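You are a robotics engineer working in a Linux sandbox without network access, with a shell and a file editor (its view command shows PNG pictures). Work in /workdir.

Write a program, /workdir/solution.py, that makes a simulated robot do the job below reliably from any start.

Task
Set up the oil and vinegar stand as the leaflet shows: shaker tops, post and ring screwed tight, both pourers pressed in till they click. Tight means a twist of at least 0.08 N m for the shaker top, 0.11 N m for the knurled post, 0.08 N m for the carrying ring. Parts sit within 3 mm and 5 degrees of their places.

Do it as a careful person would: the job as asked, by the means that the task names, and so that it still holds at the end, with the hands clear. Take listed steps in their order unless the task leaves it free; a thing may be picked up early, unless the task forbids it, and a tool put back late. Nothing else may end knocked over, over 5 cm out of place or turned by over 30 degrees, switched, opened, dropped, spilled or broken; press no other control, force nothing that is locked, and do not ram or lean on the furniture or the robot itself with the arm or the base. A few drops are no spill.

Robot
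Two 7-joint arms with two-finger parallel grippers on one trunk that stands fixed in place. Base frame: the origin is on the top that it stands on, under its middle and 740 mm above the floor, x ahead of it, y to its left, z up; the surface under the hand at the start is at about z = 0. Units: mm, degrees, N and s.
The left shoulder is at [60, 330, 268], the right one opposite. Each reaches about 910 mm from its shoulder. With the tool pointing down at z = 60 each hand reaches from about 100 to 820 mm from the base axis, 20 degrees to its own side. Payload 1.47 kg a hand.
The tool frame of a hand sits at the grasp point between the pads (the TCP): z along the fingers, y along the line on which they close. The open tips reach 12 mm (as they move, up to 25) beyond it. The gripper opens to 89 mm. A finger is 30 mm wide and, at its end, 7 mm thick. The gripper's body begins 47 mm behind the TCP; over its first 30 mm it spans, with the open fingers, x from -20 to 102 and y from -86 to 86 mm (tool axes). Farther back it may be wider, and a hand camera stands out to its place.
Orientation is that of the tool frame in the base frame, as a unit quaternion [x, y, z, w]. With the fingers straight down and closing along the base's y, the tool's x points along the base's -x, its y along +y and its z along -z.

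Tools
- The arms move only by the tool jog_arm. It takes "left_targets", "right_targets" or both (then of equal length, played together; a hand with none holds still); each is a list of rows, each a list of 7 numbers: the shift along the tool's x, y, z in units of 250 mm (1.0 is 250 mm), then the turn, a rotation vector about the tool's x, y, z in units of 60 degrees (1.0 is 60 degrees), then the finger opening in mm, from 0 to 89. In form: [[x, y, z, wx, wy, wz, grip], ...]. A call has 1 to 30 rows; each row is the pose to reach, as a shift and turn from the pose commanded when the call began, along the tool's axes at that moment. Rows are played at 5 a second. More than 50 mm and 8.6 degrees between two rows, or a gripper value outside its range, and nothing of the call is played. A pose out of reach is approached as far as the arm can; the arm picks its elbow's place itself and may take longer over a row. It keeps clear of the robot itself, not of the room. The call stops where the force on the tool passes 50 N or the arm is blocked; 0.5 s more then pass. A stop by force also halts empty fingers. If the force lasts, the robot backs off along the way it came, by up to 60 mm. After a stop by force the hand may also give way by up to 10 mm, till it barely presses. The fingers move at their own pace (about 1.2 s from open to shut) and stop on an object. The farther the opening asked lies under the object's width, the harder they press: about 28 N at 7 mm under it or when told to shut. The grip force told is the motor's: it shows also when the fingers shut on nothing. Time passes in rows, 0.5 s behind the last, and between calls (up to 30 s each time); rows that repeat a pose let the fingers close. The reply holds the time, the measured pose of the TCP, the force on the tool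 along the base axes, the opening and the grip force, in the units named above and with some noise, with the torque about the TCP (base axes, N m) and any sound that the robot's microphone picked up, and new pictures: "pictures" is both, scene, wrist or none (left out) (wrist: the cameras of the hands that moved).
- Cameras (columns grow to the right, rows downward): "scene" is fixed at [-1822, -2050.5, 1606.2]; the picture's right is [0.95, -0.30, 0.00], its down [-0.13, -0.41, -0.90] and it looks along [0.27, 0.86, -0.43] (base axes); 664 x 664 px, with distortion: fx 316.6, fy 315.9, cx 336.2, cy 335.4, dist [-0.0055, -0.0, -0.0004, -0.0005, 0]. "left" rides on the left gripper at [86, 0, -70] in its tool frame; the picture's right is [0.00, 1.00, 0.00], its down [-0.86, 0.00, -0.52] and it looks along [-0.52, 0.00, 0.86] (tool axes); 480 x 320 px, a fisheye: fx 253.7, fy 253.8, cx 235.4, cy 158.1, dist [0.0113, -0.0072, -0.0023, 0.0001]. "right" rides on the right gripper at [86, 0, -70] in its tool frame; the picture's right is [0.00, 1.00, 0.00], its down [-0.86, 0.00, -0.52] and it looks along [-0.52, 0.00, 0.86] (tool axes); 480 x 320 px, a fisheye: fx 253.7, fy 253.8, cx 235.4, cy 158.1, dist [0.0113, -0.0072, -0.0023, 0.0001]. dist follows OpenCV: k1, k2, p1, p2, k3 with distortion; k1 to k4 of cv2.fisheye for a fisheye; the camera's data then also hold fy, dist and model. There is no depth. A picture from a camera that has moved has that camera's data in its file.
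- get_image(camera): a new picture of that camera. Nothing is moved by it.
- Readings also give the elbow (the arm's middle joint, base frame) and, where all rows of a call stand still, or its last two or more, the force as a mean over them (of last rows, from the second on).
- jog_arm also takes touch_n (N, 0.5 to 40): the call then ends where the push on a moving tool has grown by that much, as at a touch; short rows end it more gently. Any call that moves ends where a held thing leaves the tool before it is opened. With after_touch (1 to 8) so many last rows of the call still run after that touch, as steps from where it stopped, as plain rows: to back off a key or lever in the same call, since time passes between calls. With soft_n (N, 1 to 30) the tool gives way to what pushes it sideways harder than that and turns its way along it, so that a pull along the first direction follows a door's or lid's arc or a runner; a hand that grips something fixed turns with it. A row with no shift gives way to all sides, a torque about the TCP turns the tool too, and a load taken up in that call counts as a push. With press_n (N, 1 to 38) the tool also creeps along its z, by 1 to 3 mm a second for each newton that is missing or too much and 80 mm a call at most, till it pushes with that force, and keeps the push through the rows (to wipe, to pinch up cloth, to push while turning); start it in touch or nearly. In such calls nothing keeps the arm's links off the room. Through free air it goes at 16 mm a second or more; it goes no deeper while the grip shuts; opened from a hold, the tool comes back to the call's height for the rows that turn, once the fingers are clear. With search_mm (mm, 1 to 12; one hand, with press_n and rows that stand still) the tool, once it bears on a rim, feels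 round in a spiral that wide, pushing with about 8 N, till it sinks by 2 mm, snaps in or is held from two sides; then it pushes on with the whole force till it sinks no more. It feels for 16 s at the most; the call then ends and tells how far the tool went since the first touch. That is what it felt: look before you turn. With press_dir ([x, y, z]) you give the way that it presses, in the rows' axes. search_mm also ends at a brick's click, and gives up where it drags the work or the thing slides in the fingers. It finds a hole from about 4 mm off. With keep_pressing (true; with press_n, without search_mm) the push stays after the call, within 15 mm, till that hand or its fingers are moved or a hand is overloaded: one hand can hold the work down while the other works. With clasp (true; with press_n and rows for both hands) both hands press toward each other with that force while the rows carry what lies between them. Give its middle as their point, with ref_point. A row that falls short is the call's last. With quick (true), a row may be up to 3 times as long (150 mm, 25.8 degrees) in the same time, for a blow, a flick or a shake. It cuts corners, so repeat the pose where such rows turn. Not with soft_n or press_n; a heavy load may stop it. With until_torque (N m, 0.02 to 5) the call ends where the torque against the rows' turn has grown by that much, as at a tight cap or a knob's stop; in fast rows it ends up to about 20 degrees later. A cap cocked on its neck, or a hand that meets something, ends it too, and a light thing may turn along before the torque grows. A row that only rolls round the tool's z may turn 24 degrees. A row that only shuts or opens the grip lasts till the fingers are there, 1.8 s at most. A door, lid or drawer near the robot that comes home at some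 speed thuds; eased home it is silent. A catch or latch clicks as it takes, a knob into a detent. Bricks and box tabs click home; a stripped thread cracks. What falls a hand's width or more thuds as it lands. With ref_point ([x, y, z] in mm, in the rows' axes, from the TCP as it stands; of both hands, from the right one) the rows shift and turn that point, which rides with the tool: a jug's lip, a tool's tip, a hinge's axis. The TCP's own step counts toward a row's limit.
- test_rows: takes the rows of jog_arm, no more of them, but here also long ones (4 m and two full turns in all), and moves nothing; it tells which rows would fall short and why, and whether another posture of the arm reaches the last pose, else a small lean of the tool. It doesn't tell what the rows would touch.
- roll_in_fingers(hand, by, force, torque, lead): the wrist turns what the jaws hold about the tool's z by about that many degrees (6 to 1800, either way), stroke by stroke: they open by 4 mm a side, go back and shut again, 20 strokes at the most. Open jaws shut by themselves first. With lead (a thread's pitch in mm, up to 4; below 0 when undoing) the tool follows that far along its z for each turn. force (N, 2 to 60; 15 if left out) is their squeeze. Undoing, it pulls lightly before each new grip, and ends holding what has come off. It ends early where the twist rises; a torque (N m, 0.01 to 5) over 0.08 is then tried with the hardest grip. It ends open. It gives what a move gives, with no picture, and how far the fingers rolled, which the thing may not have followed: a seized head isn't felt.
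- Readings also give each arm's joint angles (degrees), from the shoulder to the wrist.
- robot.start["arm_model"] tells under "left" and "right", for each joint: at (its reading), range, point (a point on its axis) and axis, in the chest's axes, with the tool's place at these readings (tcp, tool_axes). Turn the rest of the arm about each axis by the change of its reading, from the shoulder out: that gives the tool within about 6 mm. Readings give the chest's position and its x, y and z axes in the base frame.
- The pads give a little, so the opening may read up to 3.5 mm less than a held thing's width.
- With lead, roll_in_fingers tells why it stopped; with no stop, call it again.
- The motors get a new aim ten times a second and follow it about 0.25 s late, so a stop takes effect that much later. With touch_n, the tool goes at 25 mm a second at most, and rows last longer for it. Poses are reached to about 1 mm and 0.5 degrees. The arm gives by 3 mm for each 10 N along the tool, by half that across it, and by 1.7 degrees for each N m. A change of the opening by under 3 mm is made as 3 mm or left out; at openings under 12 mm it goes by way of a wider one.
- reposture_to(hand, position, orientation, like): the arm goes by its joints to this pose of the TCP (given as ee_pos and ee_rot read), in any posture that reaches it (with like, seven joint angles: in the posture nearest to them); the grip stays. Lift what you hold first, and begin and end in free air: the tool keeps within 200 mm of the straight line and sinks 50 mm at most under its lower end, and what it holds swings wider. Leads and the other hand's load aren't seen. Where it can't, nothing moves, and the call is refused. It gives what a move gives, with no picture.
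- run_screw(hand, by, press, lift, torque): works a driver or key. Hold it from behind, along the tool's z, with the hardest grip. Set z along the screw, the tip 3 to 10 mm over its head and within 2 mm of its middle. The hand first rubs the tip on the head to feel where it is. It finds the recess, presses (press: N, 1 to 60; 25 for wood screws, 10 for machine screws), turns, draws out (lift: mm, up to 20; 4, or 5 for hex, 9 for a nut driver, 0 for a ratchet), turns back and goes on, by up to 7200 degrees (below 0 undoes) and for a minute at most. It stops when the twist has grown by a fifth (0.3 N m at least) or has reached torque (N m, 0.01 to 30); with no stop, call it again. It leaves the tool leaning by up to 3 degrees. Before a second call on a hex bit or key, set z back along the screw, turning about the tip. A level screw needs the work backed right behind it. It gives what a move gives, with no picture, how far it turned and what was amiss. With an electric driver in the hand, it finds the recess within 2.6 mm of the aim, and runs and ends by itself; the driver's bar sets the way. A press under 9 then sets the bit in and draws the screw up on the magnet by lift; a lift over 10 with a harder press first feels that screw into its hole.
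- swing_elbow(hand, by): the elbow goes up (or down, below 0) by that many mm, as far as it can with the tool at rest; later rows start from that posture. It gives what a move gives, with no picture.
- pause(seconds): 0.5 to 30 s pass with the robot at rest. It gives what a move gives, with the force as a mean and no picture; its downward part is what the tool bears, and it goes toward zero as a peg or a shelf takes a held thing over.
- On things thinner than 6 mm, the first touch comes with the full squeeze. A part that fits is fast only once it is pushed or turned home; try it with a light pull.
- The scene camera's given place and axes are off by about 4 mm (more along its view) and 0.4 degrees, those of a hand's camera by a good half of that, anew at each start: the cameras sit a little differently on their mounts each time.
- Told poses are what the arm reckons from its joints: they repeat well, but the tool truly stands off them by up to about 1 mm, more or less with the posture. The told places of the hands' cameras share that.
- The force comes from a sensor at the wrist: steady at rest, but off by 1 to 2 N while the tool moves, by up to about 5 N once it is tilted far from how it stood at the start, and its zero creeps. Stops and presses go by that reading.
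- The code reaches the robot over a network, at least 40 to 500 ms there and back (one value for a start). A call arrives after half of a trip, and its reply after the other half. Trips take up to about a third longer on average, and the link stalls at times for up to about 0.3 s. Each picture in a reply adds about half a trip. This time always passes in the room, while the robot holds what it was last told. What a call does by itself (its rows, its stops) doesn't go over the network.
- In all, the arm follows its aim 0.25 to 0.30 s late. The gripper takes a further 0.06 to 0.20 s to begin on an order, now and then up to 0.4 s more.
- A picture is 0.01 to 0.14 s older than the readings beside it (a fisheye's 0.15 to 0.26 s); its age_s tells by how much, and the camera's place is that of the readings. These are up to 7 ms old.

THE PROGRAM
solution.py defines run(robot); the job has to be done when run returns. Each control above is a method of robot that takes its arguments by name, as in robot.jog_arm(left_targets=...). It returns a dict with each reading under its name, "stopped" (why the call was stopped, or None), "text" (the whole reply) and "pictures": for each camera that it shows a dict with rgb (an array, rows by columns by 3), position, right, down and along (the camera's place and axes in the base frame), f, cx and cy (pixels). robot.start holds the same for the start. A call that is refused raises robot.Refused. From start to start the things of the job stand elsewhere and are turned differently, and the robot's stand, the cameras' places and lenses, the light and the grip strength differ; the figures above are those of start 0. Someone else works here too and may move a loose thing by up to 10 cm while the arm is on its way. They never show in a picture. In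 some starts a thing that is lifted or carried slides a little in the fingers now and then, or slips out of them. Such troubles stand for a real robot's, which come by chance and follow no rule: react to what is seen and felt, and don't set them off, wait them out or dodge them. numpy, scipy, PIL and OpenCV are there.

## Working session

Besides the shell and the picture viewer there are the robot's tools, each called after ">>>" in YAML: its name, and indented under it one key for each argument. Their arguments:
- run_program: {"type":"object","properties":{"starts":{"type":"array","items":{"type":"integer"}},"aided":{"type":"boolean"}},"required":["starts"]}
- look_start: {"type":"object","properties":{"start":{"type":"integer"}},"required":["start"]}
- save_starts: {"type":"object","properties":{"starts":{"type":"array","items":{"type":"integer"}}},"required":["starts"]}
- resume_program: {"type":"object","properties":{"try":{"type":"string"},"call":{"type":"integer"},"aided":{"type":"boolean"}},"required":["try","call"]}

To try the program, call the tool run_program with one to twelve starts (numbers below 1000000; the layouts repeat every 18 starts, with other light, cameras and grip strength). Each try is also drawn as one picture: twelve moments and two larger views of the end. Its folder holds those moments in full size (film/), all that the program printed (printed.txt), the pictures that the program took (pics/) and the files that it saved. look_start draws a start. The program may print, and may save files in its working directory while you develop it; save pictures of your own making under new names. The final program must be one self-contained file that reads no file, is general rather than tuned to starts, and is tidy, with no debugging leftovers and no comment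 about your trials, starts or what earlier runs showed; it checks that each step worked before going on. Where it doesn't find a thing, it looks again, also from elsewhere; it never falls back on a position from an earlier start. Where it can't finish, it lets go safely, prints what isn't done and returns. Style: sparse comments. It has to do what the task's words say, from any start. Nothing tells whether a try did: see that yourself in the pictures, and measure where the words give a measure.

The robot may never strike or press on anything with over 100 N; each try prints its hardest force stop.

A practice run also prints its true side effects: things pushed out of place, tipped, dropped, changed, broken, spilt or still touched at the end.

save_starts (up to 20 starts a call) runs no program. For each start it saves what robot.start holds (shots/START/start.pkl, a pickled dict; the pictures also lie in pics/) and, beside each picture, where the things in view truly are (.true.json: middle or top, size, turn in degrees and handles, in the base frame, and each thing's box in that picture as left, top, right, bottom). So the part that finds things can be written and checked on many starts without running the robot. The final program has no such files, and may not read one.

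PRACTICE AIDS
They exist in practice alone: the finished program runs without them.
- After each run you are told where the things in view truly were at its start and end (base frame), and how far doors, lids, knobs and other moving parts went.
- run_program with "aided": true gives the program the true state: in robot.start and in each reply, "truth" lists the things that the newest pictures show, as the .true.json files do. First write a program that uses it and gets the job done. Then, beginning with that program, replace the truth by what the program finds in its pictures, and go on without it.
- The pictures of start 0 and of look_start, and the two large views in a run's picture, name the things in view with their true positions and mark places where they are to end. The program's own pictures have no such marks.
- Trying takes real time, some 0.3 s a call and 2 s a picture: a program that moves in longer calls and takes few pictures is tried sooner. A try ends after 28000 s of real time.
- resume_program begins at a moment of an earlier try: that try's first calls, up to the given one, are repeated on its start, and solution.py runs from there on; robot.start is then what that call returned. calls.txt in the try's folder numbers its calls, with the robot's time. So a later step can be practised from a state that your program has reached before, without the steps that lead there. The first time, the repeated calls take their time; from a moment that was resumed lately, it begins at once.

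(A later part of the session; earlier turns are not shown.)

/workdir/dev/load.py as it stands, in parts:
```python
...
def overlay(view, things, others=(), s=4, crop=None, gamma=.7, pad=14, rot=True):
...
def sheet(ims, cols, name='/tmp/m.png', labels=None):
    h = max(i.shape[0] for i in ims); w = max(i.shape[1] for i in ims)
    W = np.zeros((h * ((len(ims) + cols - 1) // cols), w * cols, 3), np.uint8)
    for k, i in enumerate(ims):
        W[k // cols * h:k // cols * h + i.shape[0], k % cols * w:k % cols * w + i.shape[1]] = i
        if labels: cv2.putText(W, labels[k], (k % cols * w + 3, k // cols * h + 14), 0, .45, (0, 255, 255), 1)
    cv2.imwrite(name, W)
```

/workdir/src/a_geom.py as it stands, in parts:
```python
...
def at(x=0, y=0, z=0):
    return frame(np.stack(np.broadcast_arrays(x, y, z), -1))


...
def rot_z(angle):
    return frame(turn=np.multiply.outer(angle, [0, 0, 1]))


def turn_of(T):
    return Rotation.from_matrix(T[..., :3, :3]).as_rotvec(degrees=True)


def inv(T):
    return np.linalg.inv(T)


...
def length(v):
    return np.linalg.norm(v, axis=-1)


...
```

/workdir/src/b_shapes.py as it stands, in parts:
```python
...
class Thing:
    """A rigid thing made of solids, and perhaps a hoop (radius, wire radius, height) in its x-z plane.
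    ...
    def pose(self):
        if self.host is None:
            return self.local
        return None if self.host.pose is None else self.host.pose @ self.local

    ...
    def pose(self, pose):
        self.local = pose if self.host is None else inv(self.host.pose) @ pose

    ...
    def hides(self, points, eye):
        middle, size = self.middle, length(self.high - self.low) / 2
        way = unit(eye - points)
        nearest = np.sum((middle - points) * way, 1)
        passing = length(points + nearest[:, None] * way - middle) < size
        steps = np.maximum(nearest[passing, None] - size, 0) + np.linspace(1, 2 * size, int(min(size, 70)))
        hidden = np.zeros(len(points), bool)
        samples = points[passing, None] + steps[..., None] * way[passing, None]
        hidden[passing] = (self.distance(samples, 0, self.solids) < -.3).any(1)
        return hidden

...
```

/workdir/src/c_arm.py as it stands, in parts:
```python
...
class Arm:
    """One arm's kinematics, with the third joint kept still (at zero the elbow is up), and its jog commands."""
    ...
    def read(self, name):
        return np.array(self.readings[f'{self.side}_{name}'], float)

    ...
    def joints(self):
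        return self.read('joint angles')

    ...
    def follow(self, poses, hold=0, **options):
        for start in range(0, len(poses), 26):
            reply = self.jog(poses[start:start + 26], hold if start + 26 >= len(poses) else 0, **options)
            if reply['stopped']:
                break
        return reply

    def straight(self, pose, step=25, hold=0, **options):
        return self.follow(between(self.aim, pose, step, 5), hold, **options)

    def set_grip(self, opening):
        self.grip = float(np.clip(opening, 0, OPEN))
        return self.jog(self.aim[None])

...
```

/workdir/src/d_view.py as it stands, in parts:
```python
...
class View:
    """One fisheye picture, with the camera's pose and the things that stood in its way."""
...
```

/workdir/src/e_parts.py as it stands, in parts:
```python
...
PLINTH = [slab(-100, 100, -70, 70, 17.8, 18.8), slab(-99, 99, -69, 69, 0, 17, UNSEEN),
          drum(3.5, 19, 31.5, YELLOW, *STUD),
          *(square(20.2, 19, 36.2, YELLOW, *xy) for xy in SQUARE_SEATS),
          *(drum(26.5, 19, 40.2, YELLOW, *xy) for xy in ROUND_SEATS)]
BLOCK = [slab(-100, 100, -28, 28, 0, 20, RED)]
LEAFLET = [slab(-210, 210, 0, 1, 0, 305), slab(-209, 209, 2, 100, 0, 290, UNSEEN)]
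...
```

```bash
cd /workdir && cat > dev/log.sh <<'EOF'
#!/bin/bash
# short form of a try's log: log.sh RUN [from-pattern] [lines]
f=$(ls -d /workdir/runs/$1*)/printed.txt
sed -e 's/ q \[[^]]*\]//' -e 's/ ([a-z]* hand)//' -e 's/the force on the tool changed.*/TOUCH/' -e 's/the torque grew.*/TORQUE/' -e 's/it sank and bears again, or is held from two sides; the */SANK /' -e 's/  */ /g' $f | awk -v p="$2" 'p=="" || index($0,p){on=1} on' | head -${3:-80} | cut -c1-190
EOF
chmod +x dev/log.sh; grep -n "screwed" runs/021_start3/printed.txt; dev/log.sh 021 "VIEW 23 " 100
```

```text
126:screwed shaker top 544.4379617444941 stopped in row 24 (left hand): the torque grew by the amount asked; the commanded pose is now the measured one
168:screwed shaker top 543.1052937812532 stopped in row 25 (left hand): the torque grew by the amount asked; the commanded pose is now the measured one
263:screwed knurled post 1076.771584604992 stopped in row 16 (right hand): the torque grew by the amount asked; the commanded pose is now the measured one
VIEW 23 pick left cpu 5
 fit knurled post 0.21 moved [ 0.7 -0.3 0. ] [0. 0. 0.] truth [358.0, -142.0, 75.0] -94.0 0 err [ 0.7 -0.3 -0.3]
the knurled post is not where it was
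 206 l jog1 [ 358.2 -141.6 198.5] w 88.8 F [0. 0. 0.5] Tz 0.00 
 208 l rep [ 208.2 -173.6 225.8] w 88.8 F [ 0.4 -0.2 0.3] Tz 0.01 
 cal 0.62 [ 1.5 -0. -1.5]
VIEW 24 search left cpu 5
 found knurled post [358.0, -142.0, 75.0] 0
 211 l jog1 [ 208.3 -173. 226.5] w 46.1 F [0.3 0.1 0.3] Tz 0.01 
 212 l rep [ 357.4 -142.3 198.6] w 46.1 F [ 0.1 -0.3 -0.1] Tz 0.00 
VIEW 25 pick left cpu 6
 fit knurled post 0.71 moved [-0.9 -1. 0. ] [0. 0. 0.] truth [358.0, -142.0, 75.0] -94.0 0 err [-0.9 -1. -0.3]
 214 l jog1 [ 356.7 -143.2 184.3] w 46.1 F [-0.1 -0.1 0.4] Tz 0.00 
 216 l jog9 {'touch_n': 7} [ 356.7 -142.6 138.5] w 46.1 F [-0.1 0. 0.8] Tz 0.00 
 218 l jog1 [ 356.8 -142.7 138.8] w 20.0 F [-0.2 -0.1 0.8] Tz 0.00 
 219 l jog1 [ 357.3 -142.9 163.8] w 20.0 F [ 0.1 0.2 -1.4] Tz 0.00 
 220 l rep [341.6 12.5 244.6] w 20.0 F [-0.1 -0.4 -1.4] Tz 0.01 
 222 l rep [316.9 50.4 184.3] w 20.0 F [ 0.2 0.1 -1.6] Tz 0.00 
VIEW 26 bring_over left cpu 6
 fit knurled post 0.58 moved [ 0. -0.4 -0.7] [-0.2 0.4 -0. ] truth [318.0, 51.0, 121.0] -165.0 0 err [-0.4 -0.6 -1.3]
 fit plinth 0.88 moved [-0.4 0.1 -0.1] [0. 0. 0.] truth [305.0, 50.0, 20.0] -90.0 0 err [-0.5 0.2 -0.9]
 224 l jog1 [315.4 50.2 180.7] w 20.0 F [-0.2 -0.1 -1.5] Tz 0.00 
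 225 l jog3 [315.5 49.8 169.2] w 20.0 F [-0.2 -0.3 -1.2] Tz 0.00 
 228 l jog12 {'touch_n': 5} [316. 49.7 157.6] w 20.0 F [ 1.3 -1. -0.9] Tz 0.01 row 10: TOUCH
 229 l jog1 [315.1 50.3 157.7] w 30.0 F [ 0.1 -0.1 0.4] Tz 0.00 
 230 l jog3 [315.1 50.3 218.5] w 30.4 F [-0.2 0.1 0.5] Tz 0.00 
VIEW 27 check_seated left cpu 6
 fit plinth 0.86 moved [ 0.3 -0.1 -0.1] [0. 0. 0.1] truth [305.0, 50.0, 20.0] -90.0 0 err [-0.2 0.1 -1.1]
 fit knurled post 0.71 moved [-0.1 -0.2 -1. ] [-0.1 0.3 0. ] truth [317.0, 50.0, 94.0] -165.0 0 err [ 0.1 0. -2.4]
 232 l jog1 [315.1 50.3 218.1] w 30.4 F [0. 0. 0.2] Tz -0.01 
 236 l rep [315.9 49.6 217.7] w 30.4 F [-0.1 0. 0.6] Tz -0.01 
 240 l rep [316.6 50.4 216.5] w 30.4 F [0.1 0. 0.4] Tz -0.01 
VIEW 28 screw left cpu 6
 fit plinth 0.76 moved [0.1 0.2 0. ] [ 0. 0. -0.1] truth [305.0, 50.0, 20.0] -90.0 0 err [-0.1 0.3 -1. ]
 fit knurled post 0.0 moved [0. 0. 0.] [0. 0. 0.] truth [317.0, 50.0, 94.0] -165.0 0 err [-0.1 0.4 -1.4]
the knurled post is not where it was
 246 l jog1 [316.7 50.3 216.6] w 88.3 F [ 0.1 -0.1 0.6] Tz 0.00 
 247 l rep [287.9 159.6 290.3] w 88.3 F [0.1 0. 0.4] Tz 0.00 
 cal 0.62 [ 1.4 -0. -1.5]
VIEW 29 search left cpu 7
 found knurled post [317.0, 50.0, 94.0] 0
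 251 r jog1 [ 401.5 -455.6 486.9] w 47.2 F [ 0.1 0. -0.3] Tz 0.00 
 253 l rep [390.4 337.5 400.4] w 88.3 F [-0.1 0. 0.3] Tz -0.01 
 255 l rep [338.6 563.6 486.9] w 88.3 F [0. 0.2 0.7] Tz 0.00 
 258 r rep [ 478.3 -198.5 357.5] w 47.2 F [ 0.1 -0.3 -0.2] Tz -0.01 
 260 r rep [337.2 44.1 216.2] w 47.2 F [ 0.2 0. -0.4] Tz 0.01 
VIEW 30 pick right cpu 7
 fit knurled post 0.58 moved [1.9 0. 0. ] [0. 0. 0.] truth [317.0, 50.0, 94.0] -165.0 0 err [ 1.9 0. -0.2]
 262 r jog1 [333.8 45.9 201.6] w 47.2 F [ 0. 0.1 -0.4] Tz 0.00 
 265 r jog9 {'touch_n': 7} [322.5 49.2 157.5] w 47.2 F [ 0.2 0.1 -0.4] Tz 0.00 
 266 r jog1 [322.5 48.8 157.6] w 19.6 F [-0.3 -1.3 0. ] Tz 0.03 
 267 r jog1 [323.7 48.6 186.5] w 19.6 F [-1. -0.9 -2.5] Tz -0.04 
 268 r rep [321.1 51. 224.3] w 19.6 F [ 0.2 0.2 -2. ] Tz 0.01 
 269 r rep [321.3 51. 184. ] w 19.6 F [ 0.3 0. -2.3] Tz -0.01 
VIEW 31 bring_over right cpu 7
 fit knurled post 0.61 moved [ 9.2 -0.4 -0.2] [-0.1 -4.5 -0.1] truth [318.0, 51.0, 120.0] -148.0 4 err [ 2.4 -0.3 -0.1]
 fit plinth 0.92 moved [ 7.1 -6.9 -0. ] [ 0. 0. -0.3] truth [311.0, 43.0, 20.0] -90.0 0 err [ 1.1 0.4 -1.1]
 271 r jog1 [329.7 43.5 179.4] w 19.6 F [ 0.3 -0.1 -2.3] Tz -0.01 
 272 r jog3 [329.6 43.8 168.3] w 19.6 F [ 0.1 0.2 -2.3] Tz 0.02 
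 275 r jog12 {'touch_n': 5} [330.2 43.2 157.6] w 19.6 F [ 1.3 0.7 -3.3] Tz -0.02 row 9: TOUCH
 276 r jog1 [329.5 43.7 157.8] w 30.0 F [ 0.2 0. -0.4] Tz -0.01 
 277 r jog3 [349.6 43.4 213.8] w 30.0 F [ 0.1 0. -0.7] Tz -0.01 
VIEW 32 check_seated right cpu 8
 fit plinth 0.94 moved [-0.1 0.2 -0.2] [ 0. 0. -0.] truth [311.0, 43.0, 20.0] -90.0 0 err [ 1. 0.6 -1.2]
 fit knurled post 0.66 moved [-0.1 0.2 -0.4] [ 0.2 -0.4 0. ] truth [323.0, 43.0, 94.0] -148.0 0 err [ 0.4 0.6 -2. ]
 280 r jog1 [349.5 43.7 213.8] w 33.2 F [ 0.1 0. -0.6] Tz -0.01 
 282 r rep [338.2 42.2 213.7] w 33.2 F [ 0.3 -0.2 -0.6] Tz -0.01 
 285 r rep [324. 44.1 217. ] w 33.2 F [ 0.2 0.1 -0.5] Tz 0.00 
VIEW 33 screw right cpu 8
 fit plinth 0.73 moved [-1.7 -1.8 0. ] [0. 0. 0.] truth [311.0, 43.0, 20.0] -90.0 0 err [-0.7 -1.1 -1.2]
 fit knurled post 0.55 moved [0.2 0.8 0. ] [0. 0. 0.] truth [323.0, 43.0, 94.0] -148.0 0 err [-0.6 -0.4 -1.6]
 287 r jog2 [322.5 42.3 186.7] w 33.2 F [ 0.2 0.1 -0.4] Tz 0.00 
 289 r jog6 {'touch_n': 7} [322.9 42.8 157.1] w 33.2 F [ 0.1 -0.1 -0.5] Tz 0.00 
 290 r jog1 [322.9 42.8 157.1] w 19.6 F [ 0.1 -0.2 -0.3] Tz 0.01 
 294 r jog16 {'until_torque': 0.2} [323.2 42.7 155.9] w 19.6 F [ 1.6 -1.6 -0.2] Tz -0.03 
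 295 r jog1 [322.9 42.9 155.8] w 32.1 F [ 0.1 0. -0.5] Tz 0.00 
 299 r jog16 [323.1 42.7 155.5] w 32.1 F [ 0.1 0.1 -0.4] Tz 0.01 
 301 r jog1 [323.1 42.7 155.4] w 19.6 F [-0.2 0.4 -0.4] Tz 0.01 
 304 r jog16 {'until_torque': 0.2} [323.2 42.4 154.3] w 19.6 F [ 2.1 -1.3 -0.3] Tz 0.00 
 306 r jog1 [322.4 42.9 154. ] w 32.1 F [ 0.3 0. -0.4] Tz 0.00 
 309 r jog16 [322.8 42.7 154. ] w 32.1 F [-0.1 0.1 -0.4] Tz -0.01 
 311 r jog1 [322.8 42.6 153.9] w 19.6 F [-0.1 0. -0.5] Tz -0.01 
 314 r jog16 {'until_torque': 0.2} [323.1 42.5 153. ] w 19.6 F [ 2.1 -2. -0.1] Tz 0.02 
 316 r jog1 [323. 42.5 152.9] w 32.1 F [ 0.2 0.1 -0.5] Tz 0.00 
 319 r jog16 [322.6 43. 153.2] w 32.1 F [ 0.2 0.2 -0.3] Tz -0.01 
 321 r jog1 [322.9 42.7 153.2] w 20.0 F [ 1.2 -1.1 -0.4] Tz -0.03 
 325 r jog26 {'until_torque': 0.2} [322.7 43.5 153.1] w 19.6 F [-0.3 1.1 -0.3] Tz -0.15 row 16: TORQUE
 326 r jog1 [322.7 43.5 153.1] w 32.1 F [ 0.1 0. -0.3] Tz 0.01 
 328 r jog3 [322.8 42.4 213.2] w 32.1 F [ 0.2 0. -0.3] Tz 0.00 
screwed knurled post 1076.771584604992 stopped in row 16: TORQUE
VIEW 34 check_seated right cpu 8
 fit plinth 0.78 moved [-0.8 1.6 0.1] [ 0. 0. -0.] truth [311.0, 43.0, 20.0] -90.0 0 err [-1.5 0.5 -1.1]
 fit knurled post 0.59 moved [-0.1 -0.2 -0.1] [ 0.4 0.7 -0. ] truth [323.0, 43.0, 90.0] -146.0 0 err [-0.6 0.5 -1.5]
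 330 l jog1 [339.2 563.7 486.9] w 66.4 F [0. 0.3 0.5] Tz 0.00 
 333 r rep [ 476.5 -196.1 353.1] w 32.1 F [-0.1 0.1 -0.3] Tz 0.00 
 334 r rep [ 401.3 -454.4 487.2] w 32.1 F [ 0. -0.3 -0.2] Tz 0.00 
 336 l rep [419.7 381. 374.9] w 66.4 F [0.2 0.3 0.7] Tz 0.00 
 338 l rep [361.2 197.7 256.5] w 66.4 F [0.3 0.4 0.1] Tz 0.01 
 340 l rep [207.5 117.9 140. ] w 66.4 F [ 0. -0.3 0.2] Tz 0.00 
 341 l rep [174.5 -12.5 85.7] w 66.4 F [-0.6 0.1 0.3] Tz 0.00 
```

```bash
cd /workdir && dev/log.sh 021 "VIEW 35 " 75; cat >> dev/load.py <<'EOF'
def load_view(f):
    d = pickle.load(open(f, 'rb')); p = dict(d['picture']); p['rgb'] = cv2.imdecode(p['rgb'], 1)
    v = View(p, d['pose'], [Thing(n, s, P) for n, s, P in d['blockers']]); v.d = d; v.truth = d['truth']; return v
def make(name):
    for k, c in (('shaker top', Top), ('shaker', Shaker), ('bottle', Bottle), ('post', Post), ('ring', Ring), ('pourer', Pourer)):
        if k in name: return c(name)
    for k, c in (('plinth', PLINTH), ('block', BLOCK), ('leaflet', LEAFLET)):
        if k in name: return Thing(name, c)
def believed(v):
    out = []
    for n, P, h in v.d['things']:
        if P is not None: t = make(n); t.pose = P; out.append(t)
    return out
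def views(run, ns=None):
    fs = sorted(glob.glob(f'/workdir/runs/{run}*/v???.pkl'))
    return [load_view(f) for f in fs if ns is None or int(f[-7:-4]) in ns]
EOF
cat > dev/show.py <<'EOF'
exec(open('/workdir/dev/load.py').read())
run, ns = sys.argv[1], [int(a) for a in sys.argv[2].split(',')]
key = sys.argv[3] if len(sys.argv) > 3 else ''
vs = views(run, ns); ims = []
for v in vs:
    th = believed(v); sel = [t for t in th if key and key in t.name]
    ims.append(overlay(v, sel, th, s=3, crop=400, rot=False) if len(sys.argv) > 4 else cv2.resize(overlay(v, sel, th, s=3, rot=False), (720, 480), interpolation=cv2.INTER_AREA))
sheet(ims, 4 if len(sys.argv) > 4 else 2, labels=[f"{n} {v.d['why']}" for n, v in zip(sorted(ns), vs)])
EOF
python dev/show.py 021 23,25,28,33 post; python - <<'EOF'
exec(open('/workdir/dev/load.py').read())
for n,v in zip(range(27,50),views('021',range(27,50))):
    print(n,v.d['why'],[(t['name'][-6:],t['centre'],t['yaw'],t['tilt']) for t in v.truth if any(k in t['name'] for k in ('plinth','post','ring'))])
EOF
```

```text
VIEW 35 pick left cpu 8
 fit carrying ring 0.83 moved [ 0.4 -0.4 0. ] [ 0. 0. -0.3] truth [172.0, -12.0, 7.0] 73.0 98 err [-0. -0.4 0.1]
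 343 l jog1 [175.6 -13.3 71. ] w 66.4 F [-0.1 0. 1. ] Tz 0.00 
 346 l jog9 {'touch_n': 7} [174.8 -13.7 25.7] w 66.4 F [-0.1 0. 0.7] Tz 0.00 
 348 l jog1 [174.7 -13.8 25.7] w 40.7 F [-0.1 0. 0.8] Tz 0.01 
 348 l jog1 [174.5 -12.9 50.2] w 40.7 F [-0.1 0.2 -0.2] Tz 0.00 
 351 l rep [200.1 -5.9 179.1] w 40.7 F [ 0. 0.7 -1. ] Tz 0.03 
reposture_to was refused: it found no way there; nothing moved
reposture_to was refused: it found no way there; nothing moved
 359 l rep [232.7 42.1 188.1] w 40.7 F [ 0.2 -0.3 -1. ] Tz 0.04 
reposture_to was refused: it found no way there; nothing moved
 363 l rep [232.1 42.2 228.5] w 40.7 F [ 0. 0.3 -1. ] Tz -0.01 
 364 l rep [317.1 26.7 208.9] w 40.7 F [ 0.1 0.1 -1.6] Tz 0.02 
VIEW 36 bring_over left cpu 9
 fit carrying ring 0.36 moved [0.5 2.5 0.6] [ 3.5 -0.8 0. ] truth [322.0, 45.0, 208.0] 165.0 1 err [-0.3 0.4 0.8]
 fit plinth 0.8 moved [ 1.6 -0.3 -0. ] [ 0. 0. -1.] truth [311.0, 43.0, 20.0] -90.0 0 err [ 0. 0.2 -1.1]
 fit knurled post 0.42 moved [-0. 0. -0.] [ 0. 0. -0.] truth [323.0, 43.0, 90.0] -146.0 0 err [ 0.2 0.8 -1.4]
 366 l jog1 [318. 25.5 203.8] w 40.7 F [ 0.2 0.1 -1.5] Tz 0.04 
 367 l jog3 [317.7 25.7 192. ] w 40.7 F [ 0.5 0. -1.3] Tz 0.07 
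 369 l jog11 {'touch_n': 5} [318.3 25.1 183.1] w 40.7 F [-1.1 -1. 0. ] Tz 0.05 row 8: TOUCH
 370 l jog1 [319.2 26. 183. ] w 50.8 F [ 0.3 0.3 -1.1] Tz 0.04 
 372 l jog3 [301.9 -31.5 174.8] w 50.8 F [ 0.4 0. -1.2] Tz 0.06 
VIEW 37 check_seated left cpu 9
 fit plinth 0.95 moved [1.7 2.9 0.1] [0. 0. 0.8] truth [311.0, 43.0, 20.0] -90.0 0 err [ 1.7 3.1 -1. ]
 fit carrying ring 0.62 moved [-0.1 0. 0.2] [-0.1 -0.2 -0.2] truth [323.0, 43.0, 183.0] 164.0 0 err [ 1.7 3.9 -2.1]
 374 l jog1 [301.8 -31.1 174.6] w 55.6 F [ 0.3 0.2 -0.8] Tz 0.04 
 377 l rep [276.7 -1.7 267.3] w 55.6 F [-0.2 0.1 0.3] Tz 0.00 
 378 l rep [324.9 46.8 269.7] w 55.6 F [0.1 0.1 0.3] Tz 0.01 
VIEW 38 screw left cpu 9
 fit plinth 0.85 moved [-1.5 -3.3 -0.1] [0. 0. 0.3] truth [311.0, 43.0, 20.0] -90.0 0 err [ 0.3 -0.2 -1.1]
 fit carrying ring 0.37 moved [-0. 0.1 0. ] [0. 0. 2.] truth [323.0, 43.0, 183.0] 164.0 0 err [ 0.4 0.7 -2.3]
the carrying ring is not where it was
 384 l jog1 [325. 46.8 269.7] w 88.8 F [ 0. -0.1 0.5] Tz 0.00 
 386 l rep [439.2 146.1 277.2] w 88.8 F [0. 0.3 0.3] Tz 0.01 
 cal 0.61 [ 1.4 -0. -1.4]
VIEW 39 search left cpu 9
 found carrying ring [323.0, 43.0, 183.0] 0
 389 l jog1 [439.3 146.2 277.2] w 66.8 F [0.1 0.3 0.2] Tz 0.02 
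 391 l rep [335.4 -46.8 239.4] w 66.4 F [-0.3 0.4 -0.3] Tz -0.06 
 394 l rep [301.5 -32.1 185.4] w 66.4 F [ 0.3 0. -0.9] Tz 0.05 
VIEW 40 pick left cpu 10
 fit carrying ring 0.55 moved [0.5 0.8 0. ] [0. 0. 0.] truth [323.0, 43.0, 183.0] 164.0 0 err [ 0.5 0.8 -1.1]
 396 l jog1 [305.9 -16. 185.1] w 66.8 F [ 0.1 -0.1 -0.8] Tz 0.03 
 398 l jog9 {'touch_n': 7} [318.7 26.9 185. ] w 66.4 F [ 0.1 0. -0.9] Tz 0.01 
 399 l jog1 [318.6 26.7 185.1] w 40.7 F [-0.2 -0.2 -0.5] Tz 0.03 
 401 l jog1 [318.7 26.2 209.2] w 40.7 F [ 0.2 0. -1.6] Tz 0.03 
 402 l rep [319.1 26. 248.4] w 40.7 F [ 0.1 0.2 -1.2] Tz 0.01 
 404 l rep [323.4 25.8 210.9] w 40.7 F [ 0.1 0.1 -1.5] Tz 0.01 
VIEW 41 bring_over left cpu 10
 fit carrying ring 0.05 moved [0. 0.3 1.7] [-1.7 0. 0. ] truth [324.0, 43.0, 200.0] 179.0 4 err [-0.6 1.7 9.4]
 fit plinth 0.78 moved [11.9 1.8 0. ] [ 0. 0. -1.9] truth [323.0, 43.0, 20.0] -91.0 0 err [ 0.2 1.5 -1.1]
 fit knurled post 0.35 moved [0.4 0. 0. ] [ 0. 0. -0.] truth [335.0, 42.0, 90.0] -147.0 0 err [ 0.7 2.9 -1.4]
the knurled post is not seen in its place
 409 l rep [334.2 27.1 210.6] w 40.7 F [ 0.2 0.1 -1.5] Tz 0.03 
VIEW 42 bring_over left cpu 10
 fit carrying ring 0.0 moved [0. 0.2 1.3] [-1.3 0.1 0. ] truth [335.0, 44.0, 200.0] 177.0 4 err [-0.1 1.8 8.8]
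 fit plinth 0.79 moved [ 1.3 -0.7 0. ] [0. 0. 0.8] truth [323.0, 43.0, 20.0] -91.0 0 err [ 1.4 0.9 -1. ]
 fit knurled post 0.32 moved [-0.7 -0.2 0. ] [ 0. 0. -0.] truth [335.0, 42.0, 90.0] -147.0 0 err [ 0.9 2.2 -1.4]
the knurled post is not seen in its place
 414 l rep [333.7 26.8 250.4] w 40.7 F [ 0. 0.5 -2. ] Tz 0.01 
 416 l rep [327.2 29. 210.8] w 40.7 F [ 0.1 -0.1 -1.3] Tz 0.02 
VIEW 43 bring_over left cpu 10
 fit carrying ring 0.3 moved [1.9 3. 1.3] [ 2.7 -1.8 -0. ] truth [336.0, 43.0, 200.0] 148.0 3 err [1.5 2.7 8.9]
 fit plinth 0.81 moved [ 0.1 -0.1 0. ] [0. 0. 0.3] truth [323.0, 43.0, 20.0] -91.0 0 err [ 1.5 0.8 -1. ]
 fit knurled post 0.27 moved [ 0.1 -0.1 -0. ] [0. 0. 0.] truth [335.0, 42.0, 90.0] -147.0 0 err [ 1.7 2.3 -1.3]
the knurled post is not seen in its place
 421 l rep [327.1 29.1 250.3] w 40.7 F [-0.1 0. -1.5] Tz 0.00 
 422 l rep [324. 31.7 210.2] w 40.7 F [ 0.4 -0.2 -1. ] Tz 0.07 
VIEW 44 bring_over left cpu 10
 fit carrying ring 0.37 moved [-1.9 -3.3 -2.8] [-0.7 -1.2 -0.1] truth [337.0, 43.0, 199.0] 133.0 4 err [-2.7 -1.9 5.6]
 fit plinth 0.96 moved [-0. 0.4 -0. ] [ 0. 0. -0.2] truth [323.0, 43.0, 20.0] -91.0 0 err [ 1.5 1.2 -1. ]
 fit knurled post 0.29 moved [ 0.3 -0.4 0. ] [ 0. 0. -0.] truth [335.0, 42.0, 90.0] -147.0 0 err [ 1.9 2.4 -1.4]
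the knurled post is not seen in its place
 428 l rep [359. 34. 243.9] w 40.7 F [ 0.3 -0.5 -1.2] Tz 0.09 
 429 l rep [319.5 50. 210.7] w 40.7 F [ 0.4 -0.4 -0.2] Tz 0.06 
27 check_seated [('d post', [317.0, 50.0, 94.0], -165.0, 0), ('g ring', [172.0, -12.0, 7.0], 73.0, 98), ('plinth', [305.0, 50.0, 20.0], -90.0, 0)]
28 screw [('d post', [317.0, 50.0, 94.0], -165.0, 0), ('g ring', [172.0, -12.0, 7.0], 73.0, 98), ('plinth', [305.0, 50.0, 20.0], -90.0, 0)]
29 search [('d post', [317.0, 50.0, 94.0], -165.0, 0), ('g ring', [172.0, -12.0, 7.0], 73.0, 98), ('plinth', [305.0, 50.0, 20.0], -90.0, 0)]
30 pick [('d post', [317.0, 50.0, 94.0], -165.0, 0), ('g ring', [172.0, -12.0, 7.0], 73.0, 98), ('plinth', [305.0, 50.0, 20.0], -90.0, 0)]
31 bring_over [('d post', [318.0, 51.0, 120.0], -148.0, 4), ('g ring', [172.0, -12.0, 7.0], 73.0, 98), ('plinth', [311.0, 43.0, 20.0], -90.0, 0)]
32 check_seated [('d post', [323.0, 43.0, 94.0], -148.0, 0), ('g ring', [172.0, -12.0, 7.0], 73.0, 98), ('plinth', [311.0, 43.0, 20.0], -90.0, 0)]
33 screw [('d post', [323.0, 43.0, 94.0], -148.0, 0), ('g ring', [172.0, -12.0, 7.0], 73.0, 98), ('plinth', [311.0, 43.0, 20.0], -90.0, 0)]
34 check_seated [('d post', [323.0, 43.0, 90.0], -146.0, 0), ('g ring', [172.0, -12.0, 7.0], 73.0, 98), ('plinth', [311.0, 43.0, 20.0], -90.0, 0)]
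35 pick [('d post', [323.0, 43.0, 90.0], -146.0, 0), ('g ring', [172.0, -12.0, 7.0], 73.0, 98), ('plinth', [311.0, 43.0, 20.0], -90.0, 0)]
36 bring_over [('d post', [323.0, 43.0, 90.0], -146.0, 0), ('g ring', [322.0, 45.0, 208.0], 165.0, 1), ('plinth', [311.0, 43.0, 20.0], -90.0, 0)]
37 check_seated [('d post', [323.0, 43.0, 90.0], -146.0, 0), ('g ring', [323.0, 43.0, 183.0], 164.0, 0), ('plinth', [311.0, 43.0, 20.0], -90.0, 0)]
38 screw [('d post', [323.0, 43.0, 90.0], -146.0, 0), ('g ring', [323.0, 43.0, 183.0], 164.0, 0), ('plinth', [311.0, 43.0, 20.0], -90.0, 0)]
39 search [('d post', [323.0, 43.0, 90.0], -146.0, 0), ('g ring', [323.0, 43.0, 183.0], 164.0, 0), ('plinth', [311.0, 43.0, 20.0], -90.0, 0)]
40 pick [('d post', [323.0, 43.0, 90.0], -146.0, 0), ('g ring', [323.0, 43.0, 183.0], 164.0, 0), ('plinth', [311.0, 43.0, 20.0], -90.0, 0)]
41 bring_over [('d post', [335.0, 42.0, 90.0], -147.0, 0), ('g ring', [324.0, 43.0, 200.0], 179.0, 4), ('plinth', [323.0, 43.0, 20.0], -91.0, 0)]
42 bring_over [('d post', [335.0, 42.0, 90.0], -147.0, 0), ('g ring', [335.0, 44.0, 200.0], 177.0, 4), ('plinth', [323.0, 43.0, 20.0], -91.0, 0)]
43 bring_over [('d post', [335.0, 42.0, 90.0], -147.0, 0), ('g ring', [336.0, 43.0, 200.0], 148.0, 3), ('plinth', [323.0, 43.0, 20.0], -91.0, 0)]
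44 bring_over [('d post', [335.0, 42.0, 90.0], -147.0, 0), ('g ring', [337.0, 43.0, 199.0], 133.0, 4), ('plinth', [323.0, 43.0, 20.0], -91.0, 0)]
45 bring_over [('d post', [335.0, 42.0, 90.0], -147.0, 0), ('g ring', [336.0, 45.0, 200.0], 73.0, 4), ('plinth', [323.0, 43.0, 20.0], -91.0, 0)]
46 bring_over [('d post', [335.0, 42.0, 90.0], -147.0, 0), ('g ring', [337.0, 46.0, 204.0], 148.0, 4), ('plinth', [323.0, 43.0, 20.0], -91.0, 0)]
47 bring_over [('d post', [335.0, 42.0, 90.0], -147.0, 0), ('g ring', [337.0, 46.0, 203.0], 149.0, 3), ('plinth', [323.0, 43.0, 20.0], -91.0, 0)]
48 bring_over [('d post', [335.0, 42.0, 90.0], -147.0, 0), ('g ring', [334.0, 42.0, 203.0], -47.0, 3), ('plinth', [323.0, 43.0, 20.0], -91.0, 0)]
49 bring_over [('d post', [342.0, 44.0, 90.0], -147.0, 0), ('g ring', [334.0, 40.0, 200.0], -3.0, 4), ('plinth', [330.0, 44.0, 20.0], -91.0, 0)]
```

View /tmp/m.png

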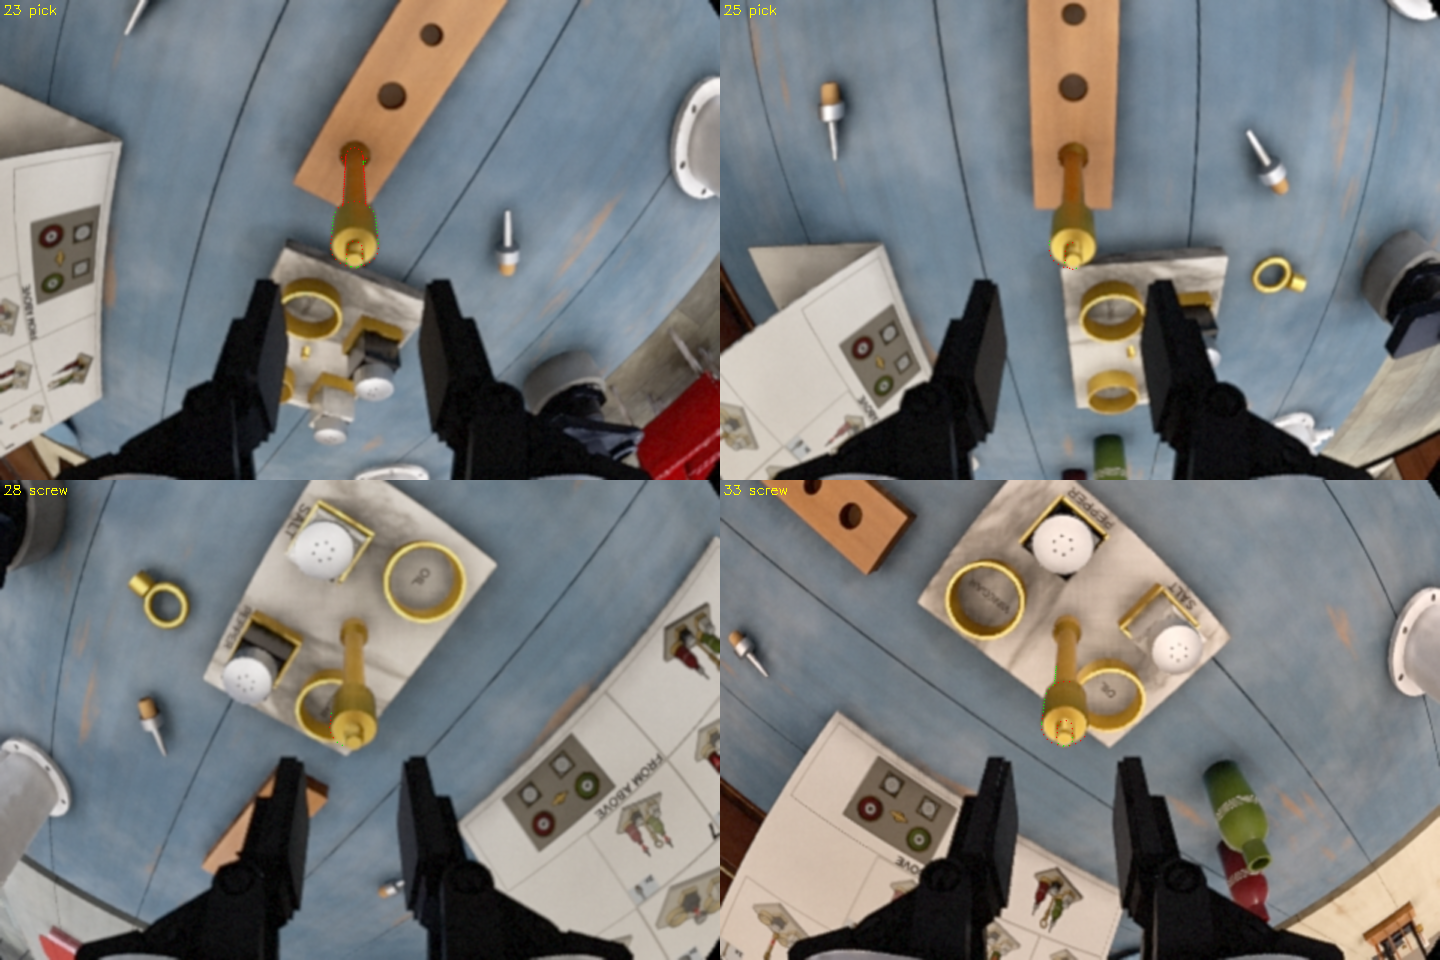

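```bash
cd /workdir && python - <<'EOF'
p='src/b_shapes.py'; s=open(p).read()
old="""        steps = np.maximum(nearest[passing, None] - size, 0) + np.linspace(1, 2 * size, int(min(size, 70)))
"""
new="""        steps = np.maximum(nearest[passing, None] - size, 0) + np.linspace(1, 2 * size, int(min(size, 70)))
        steps = np.minimum(steps, length(eye - points[passing])[:, None])
"""
assert old in s; open(p,'w').write(s.replace(old,new))
EOF
python dev/show.py 021 23,28,33,36,37,38,41,43 post c; cp /tmp/m.png /tmp/m1.png;  python dev/show.py 021 35,36,37,38 ring c; python -c "
import cv2,numpy as np
cv2.imwrite('/tmp/m.png',np.vstack([cv2.imread('/tmp/m1.png'),cv2.imread('/tmp/m.png')]))"; awk '$2>372 && $2<384' runs/021_start3/calls.txt
```

```text
259 372.6 s pause
260 372.7 s get_image
261 374.1 s jog_arm
262 376.8 s reposture_to
263 377.9 s reposture_to
264 379.0 s pause
265 379.0 s get_image
266 380.7 s pause
267 382.2 s pause
268 383.7 s jog_arm
```

View /tmp/m.png

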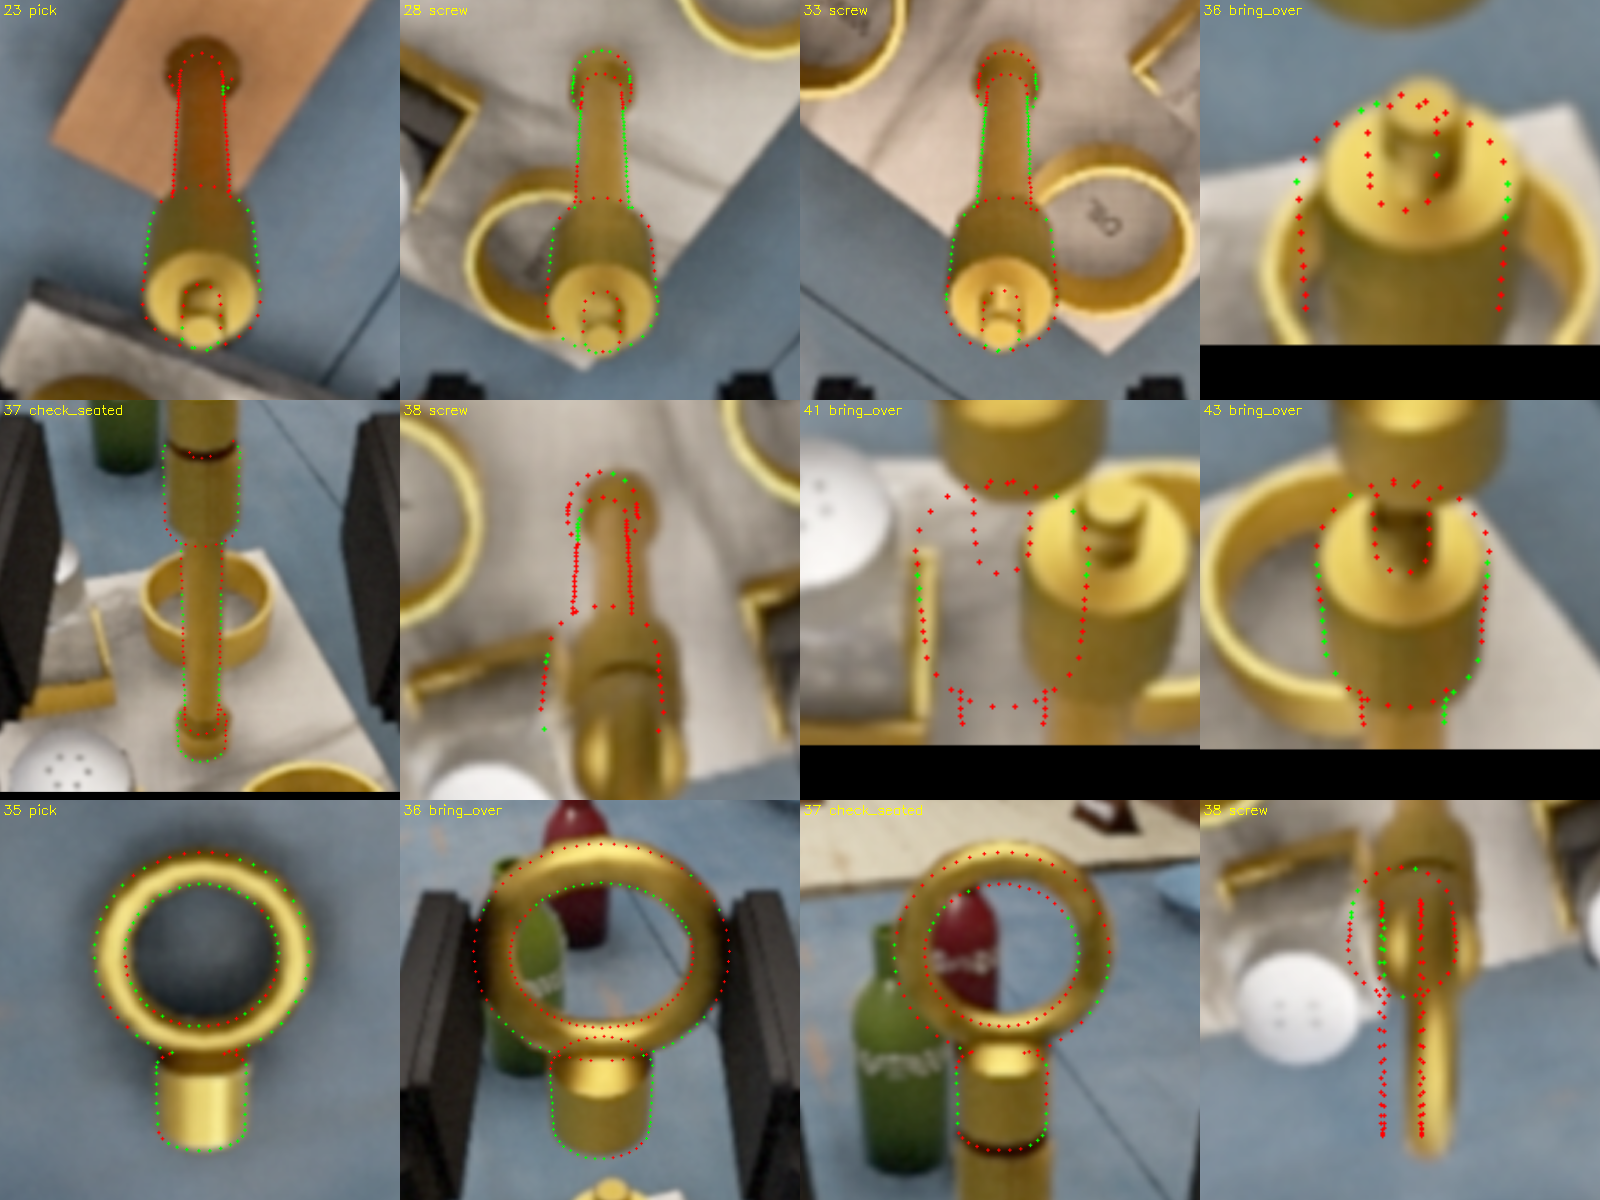

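```bash
cd /workdir && cat > dev/t5.py <<'EOF'

np.set_printoptions(precision=2, suppress=True, linewidth=200)
def run(robot):
    import pickle
    rd = dict(pickle.load(open('/workdir/shots/3/start.pkl', 'rb'))); rd.update(robot.get_image(camera='left')); rd.update(robot.pause(seconds=.5))
    arm = Arm(robot, 'left', rd)
    def truth():
        r = robot.get_image(camera='left')
        return [(t['name'][-4:], t['centre'], t['yaw'], t['tilt']) for t in r['truth'] if any(k in t['name'] for k in ('ring', 'post', 'plinth'))]
    def turn(by, step, lim, dz=0):
        a = arm.aim; k = np.linspace(0, 1, int(abs(by) / step) + 1)[1:]
        r = arm.follow(a @ rot_z(k * by) @ at(z=k * dz), until_torque=lim)
        print(by, lim, 'turned %.1f' % turn_of(inv(a) @ arm.pose)[2], 'T', arm.read('wrist_torque'), 'F', arm.read('wrist_force'), 'q7', arm.joints[6], (r['stopped'] or '')[:20], r.get('heard'), truth())
        return r['stopped']
    print(truth(), arm.joints)
    p = arm.pose; p[:3, 3] = 323, 43, 209.5
    yaw = np.degrees(np.arctan2(-p[0, 1], p[1, 1])); print(yaw)
    arm.straight(at(z=30) @ p); arm.straight(p, step=5, touch_n=7)
    arm.follow(arm.aim @ rot_z(np.linspace(0, 180, 10)[1:]))
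    arm.set_grip(0); print(arm.width)
    for k in range(4): turn(-26.5, 4, .15)
    for k in range(9):
        if turn(180, 10, .2, .66): break
        arm.set_grip(56); arm.follow(arm.aim @ rot_z(np.linspace(0, -180, 10)[1:])); arm.set_grip(0)
EOF
cat src/a_geom.py src/b_shapes.py src/c_arm.py dev/t5.py > solution.py; grep -A1 "378 l rep" runs/021_start3/printed.txt | head -1
```

```text
  378 l rep  [324.9  46.8 269.7] q [ 45 -17   1 128   0  70  31] w 55.6 F [0.1 0.1 0.3] Tz 0.01  
```

>>> resume_program:
  try: "021_start3"
  call: 264
  aided: true

```text
start 3: the program crashed; ended at 398 s after 16 calls; force stops 0; side effects: ladoxydo oil is still touched; ladoxydo handle is still touched; picture: runs/022_start3/film.png
truly, at the start (base frame, mm): salt shaker middle [440.0, -34.0, 29.0], turned 135.0 degrees; pepper shaker middle [413.0, 78.0, 29.0], turned 157.0 degrees; oil bottle middle [339.0, 270.0, 58.0], turned 158.0 degrees; vinegar bottle middle [395.0, 381.0, 58.0], turned -55.0 degrees; shaker top middle [126.0, -165.0, 9.0], turned -25.0 degrees; shaker top middle [212.0, -271.0, 9.0], turned -120.0 degrees; knurled post middle [358.0, -142.0, 75.0], turned -94.0 degrees; carrying ring middle [172.0, -12.0, 7.0], turned 73.0 degrees; pourer middle [542.0, -191.0, 11.0], turned -102.0 degrees; pourer middle [210.0, -130.0, 11.0], turned 128.0 degrees; fittings block middle [353.0, -202.0, 10.0], turned -94.0 degrees; marble plinth middle [305.0, 50.0, 20.0], turned -90.0 degrees; leaflet middle [636.0, 133.0, 133.0], turned -92.0 degrees
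truly, at the end (base frame, mm): salt shaker middle [280.0, 87.0, 49.0], turned 179.0 degrees; pepper shaker middle [279.0, -2.0, 49.0], turned -180.0 degrees; oil bottle middle [338.0, 267.0, 59.0], turned 158.0 degrees; vinegar bottle middle [395.0, 381.0, 58.0], turned -55.0 degrees; shaker top middle [279.0, -2.0, 77.0], turned -134.0 degrees; shaker top middle [279.0, 87.0, 77.0], turned 104.0 degrees; knurled post middle [327.0, 42.0, 92.0], turned -84.0 degrees; carrying ring middle [325.0, 42.0, 183.0], turned 76.0 degrees; pourer middle [542.0, -191.0, 11.0], turned -102.0 degrees; pourer middle [210.0, -130.0, 11.0], turned 128.0 degrees; marble plinth middle [316.0, 43.0, 21.0], turned -91.0 degrees; fittings block middle [353.0, -201.0, 10.0], turned -94.0 degrees; leaflet middle [636.0, 133.0, 133.0], turned -92.0 degrees
[('post', [323.0, 43.0, 90.0], -146.0, 0), ('ring', [323.0, 43.0, 183.0], 164.0, 0), ('inth', [311.0, 43.0, 20.0], -90.0, 0)] [ 45.2 -17.3   1.5 127.7   0.5  69.5  31.3]
164.82575120832584
6.9
-26.5 0.15 turned -3.6 T [-0.01  0.02 -0.01] F [0.1 0.6 0.4] q7 -140.4 stopped in row 3 (le None [('post', [323.0, 43.0, 90.0], -140.0, 0), ('ring', [323.0, 43.0, 183.0], 168.0, 0), ('inth', [311.0, 43.0, 20.0], -90.0, 0)]
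-26.5 0.15 turned -26.5 T [-0.08  0.01 -0.01] F [-0.1  0.5  0.5] q7 -114.6  None [('post', [323.0, 43.0, 90.0], -117.0, 0), ('ring', [323.0, 43.0, 183.0], -165.0, 0), ('inth', [311.0, 43.0, 20.0], -90.0, 0)]
-26.5 0.15 turned -26.5 T [-0.03 -0.01 -0.01] F [0.  0.3 0.6] q7 -89.1  None [('post', [323.0, 43.0, 90.0], -91.0, 0), ('ring', [323.0, 43.0, 183.0], -139.0, 0), ('inth', [311.0, 43.0, 20.0], -90.0, 0)]
-26.5 0.15 turned -26.4 T [-0.06  0.    0.  ] F [-0.1  0.2  0.3] q7 -63.4  None [('post', [323.0, 43.0, 90.0], -65.0, 0), ('ring', [323.0, 43.0, 183.0], -112.0, 0), ('inth', [311.0, 43.0, 20.0], -90.0, 0)]
Traceback (most recent call last):
  File "solution.py", line 439, in run
    if turn(180, 10, .2, .66): break
       ~~~~^^^^^^^^^^^^^^^^^^
  File "solution.py", line 428, in turn
    r = arm.follow(a @ rot_z(k * by) @ at(z=k * dz), until_torque=lim)
  File "solution.py", line 396, in follow
    reply = self.jog(poses[start:start + 26], hold if start + 26 >= len(poses) else 0, **options)
  File "solution.py", line 391, in jog
    raise Trouble(reply['stopped'] or 'out of reach')
<run_path>.Trouble: stopped in row 18 (left hand): the arm was blocked (forearm on something outside); the commanded pose is now the measured one
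```

```bash
cd /workdir && python - <<'EOF'
s=open('dev/t5.py').read()
s=s[:s.index("    arm.follow(arm.aim @ rot_z(np.linspace(0, 180")]+'''    arm.set_grip(0); print(arm.width)
    for rep in range(2):
        for k in range(8):
            arm.straight(arm.aim @ at(z=-1)); print(arm.pose[:3, 3], arm.read('wrist_force'), truth()[1:])
        turn(-37, 8, .1)
        r = arm.straight(arm.aim @ at(z=11), step=1, touch_n=4); print(arm.pose[:3, 3], arm.read('wrist_force'), r['stopped'], truth()[1:])
    for k in range(8):
        if turn(150, 10, .2, .55): break
        arm.set_grip(56); arm.follow(arm.aim @ rot_z(np.linspace(0, -180, 10)[1:])); arm.set_grip(0)
        if turn(30, 10, .2, .1): break
'''
open('dev/t5.py','w').write(s)
EOF
cat src/a_geom.py src/b_shapes.py src/c_arm.py dev/t5.py > solution.py
```

```text
(no output)
```

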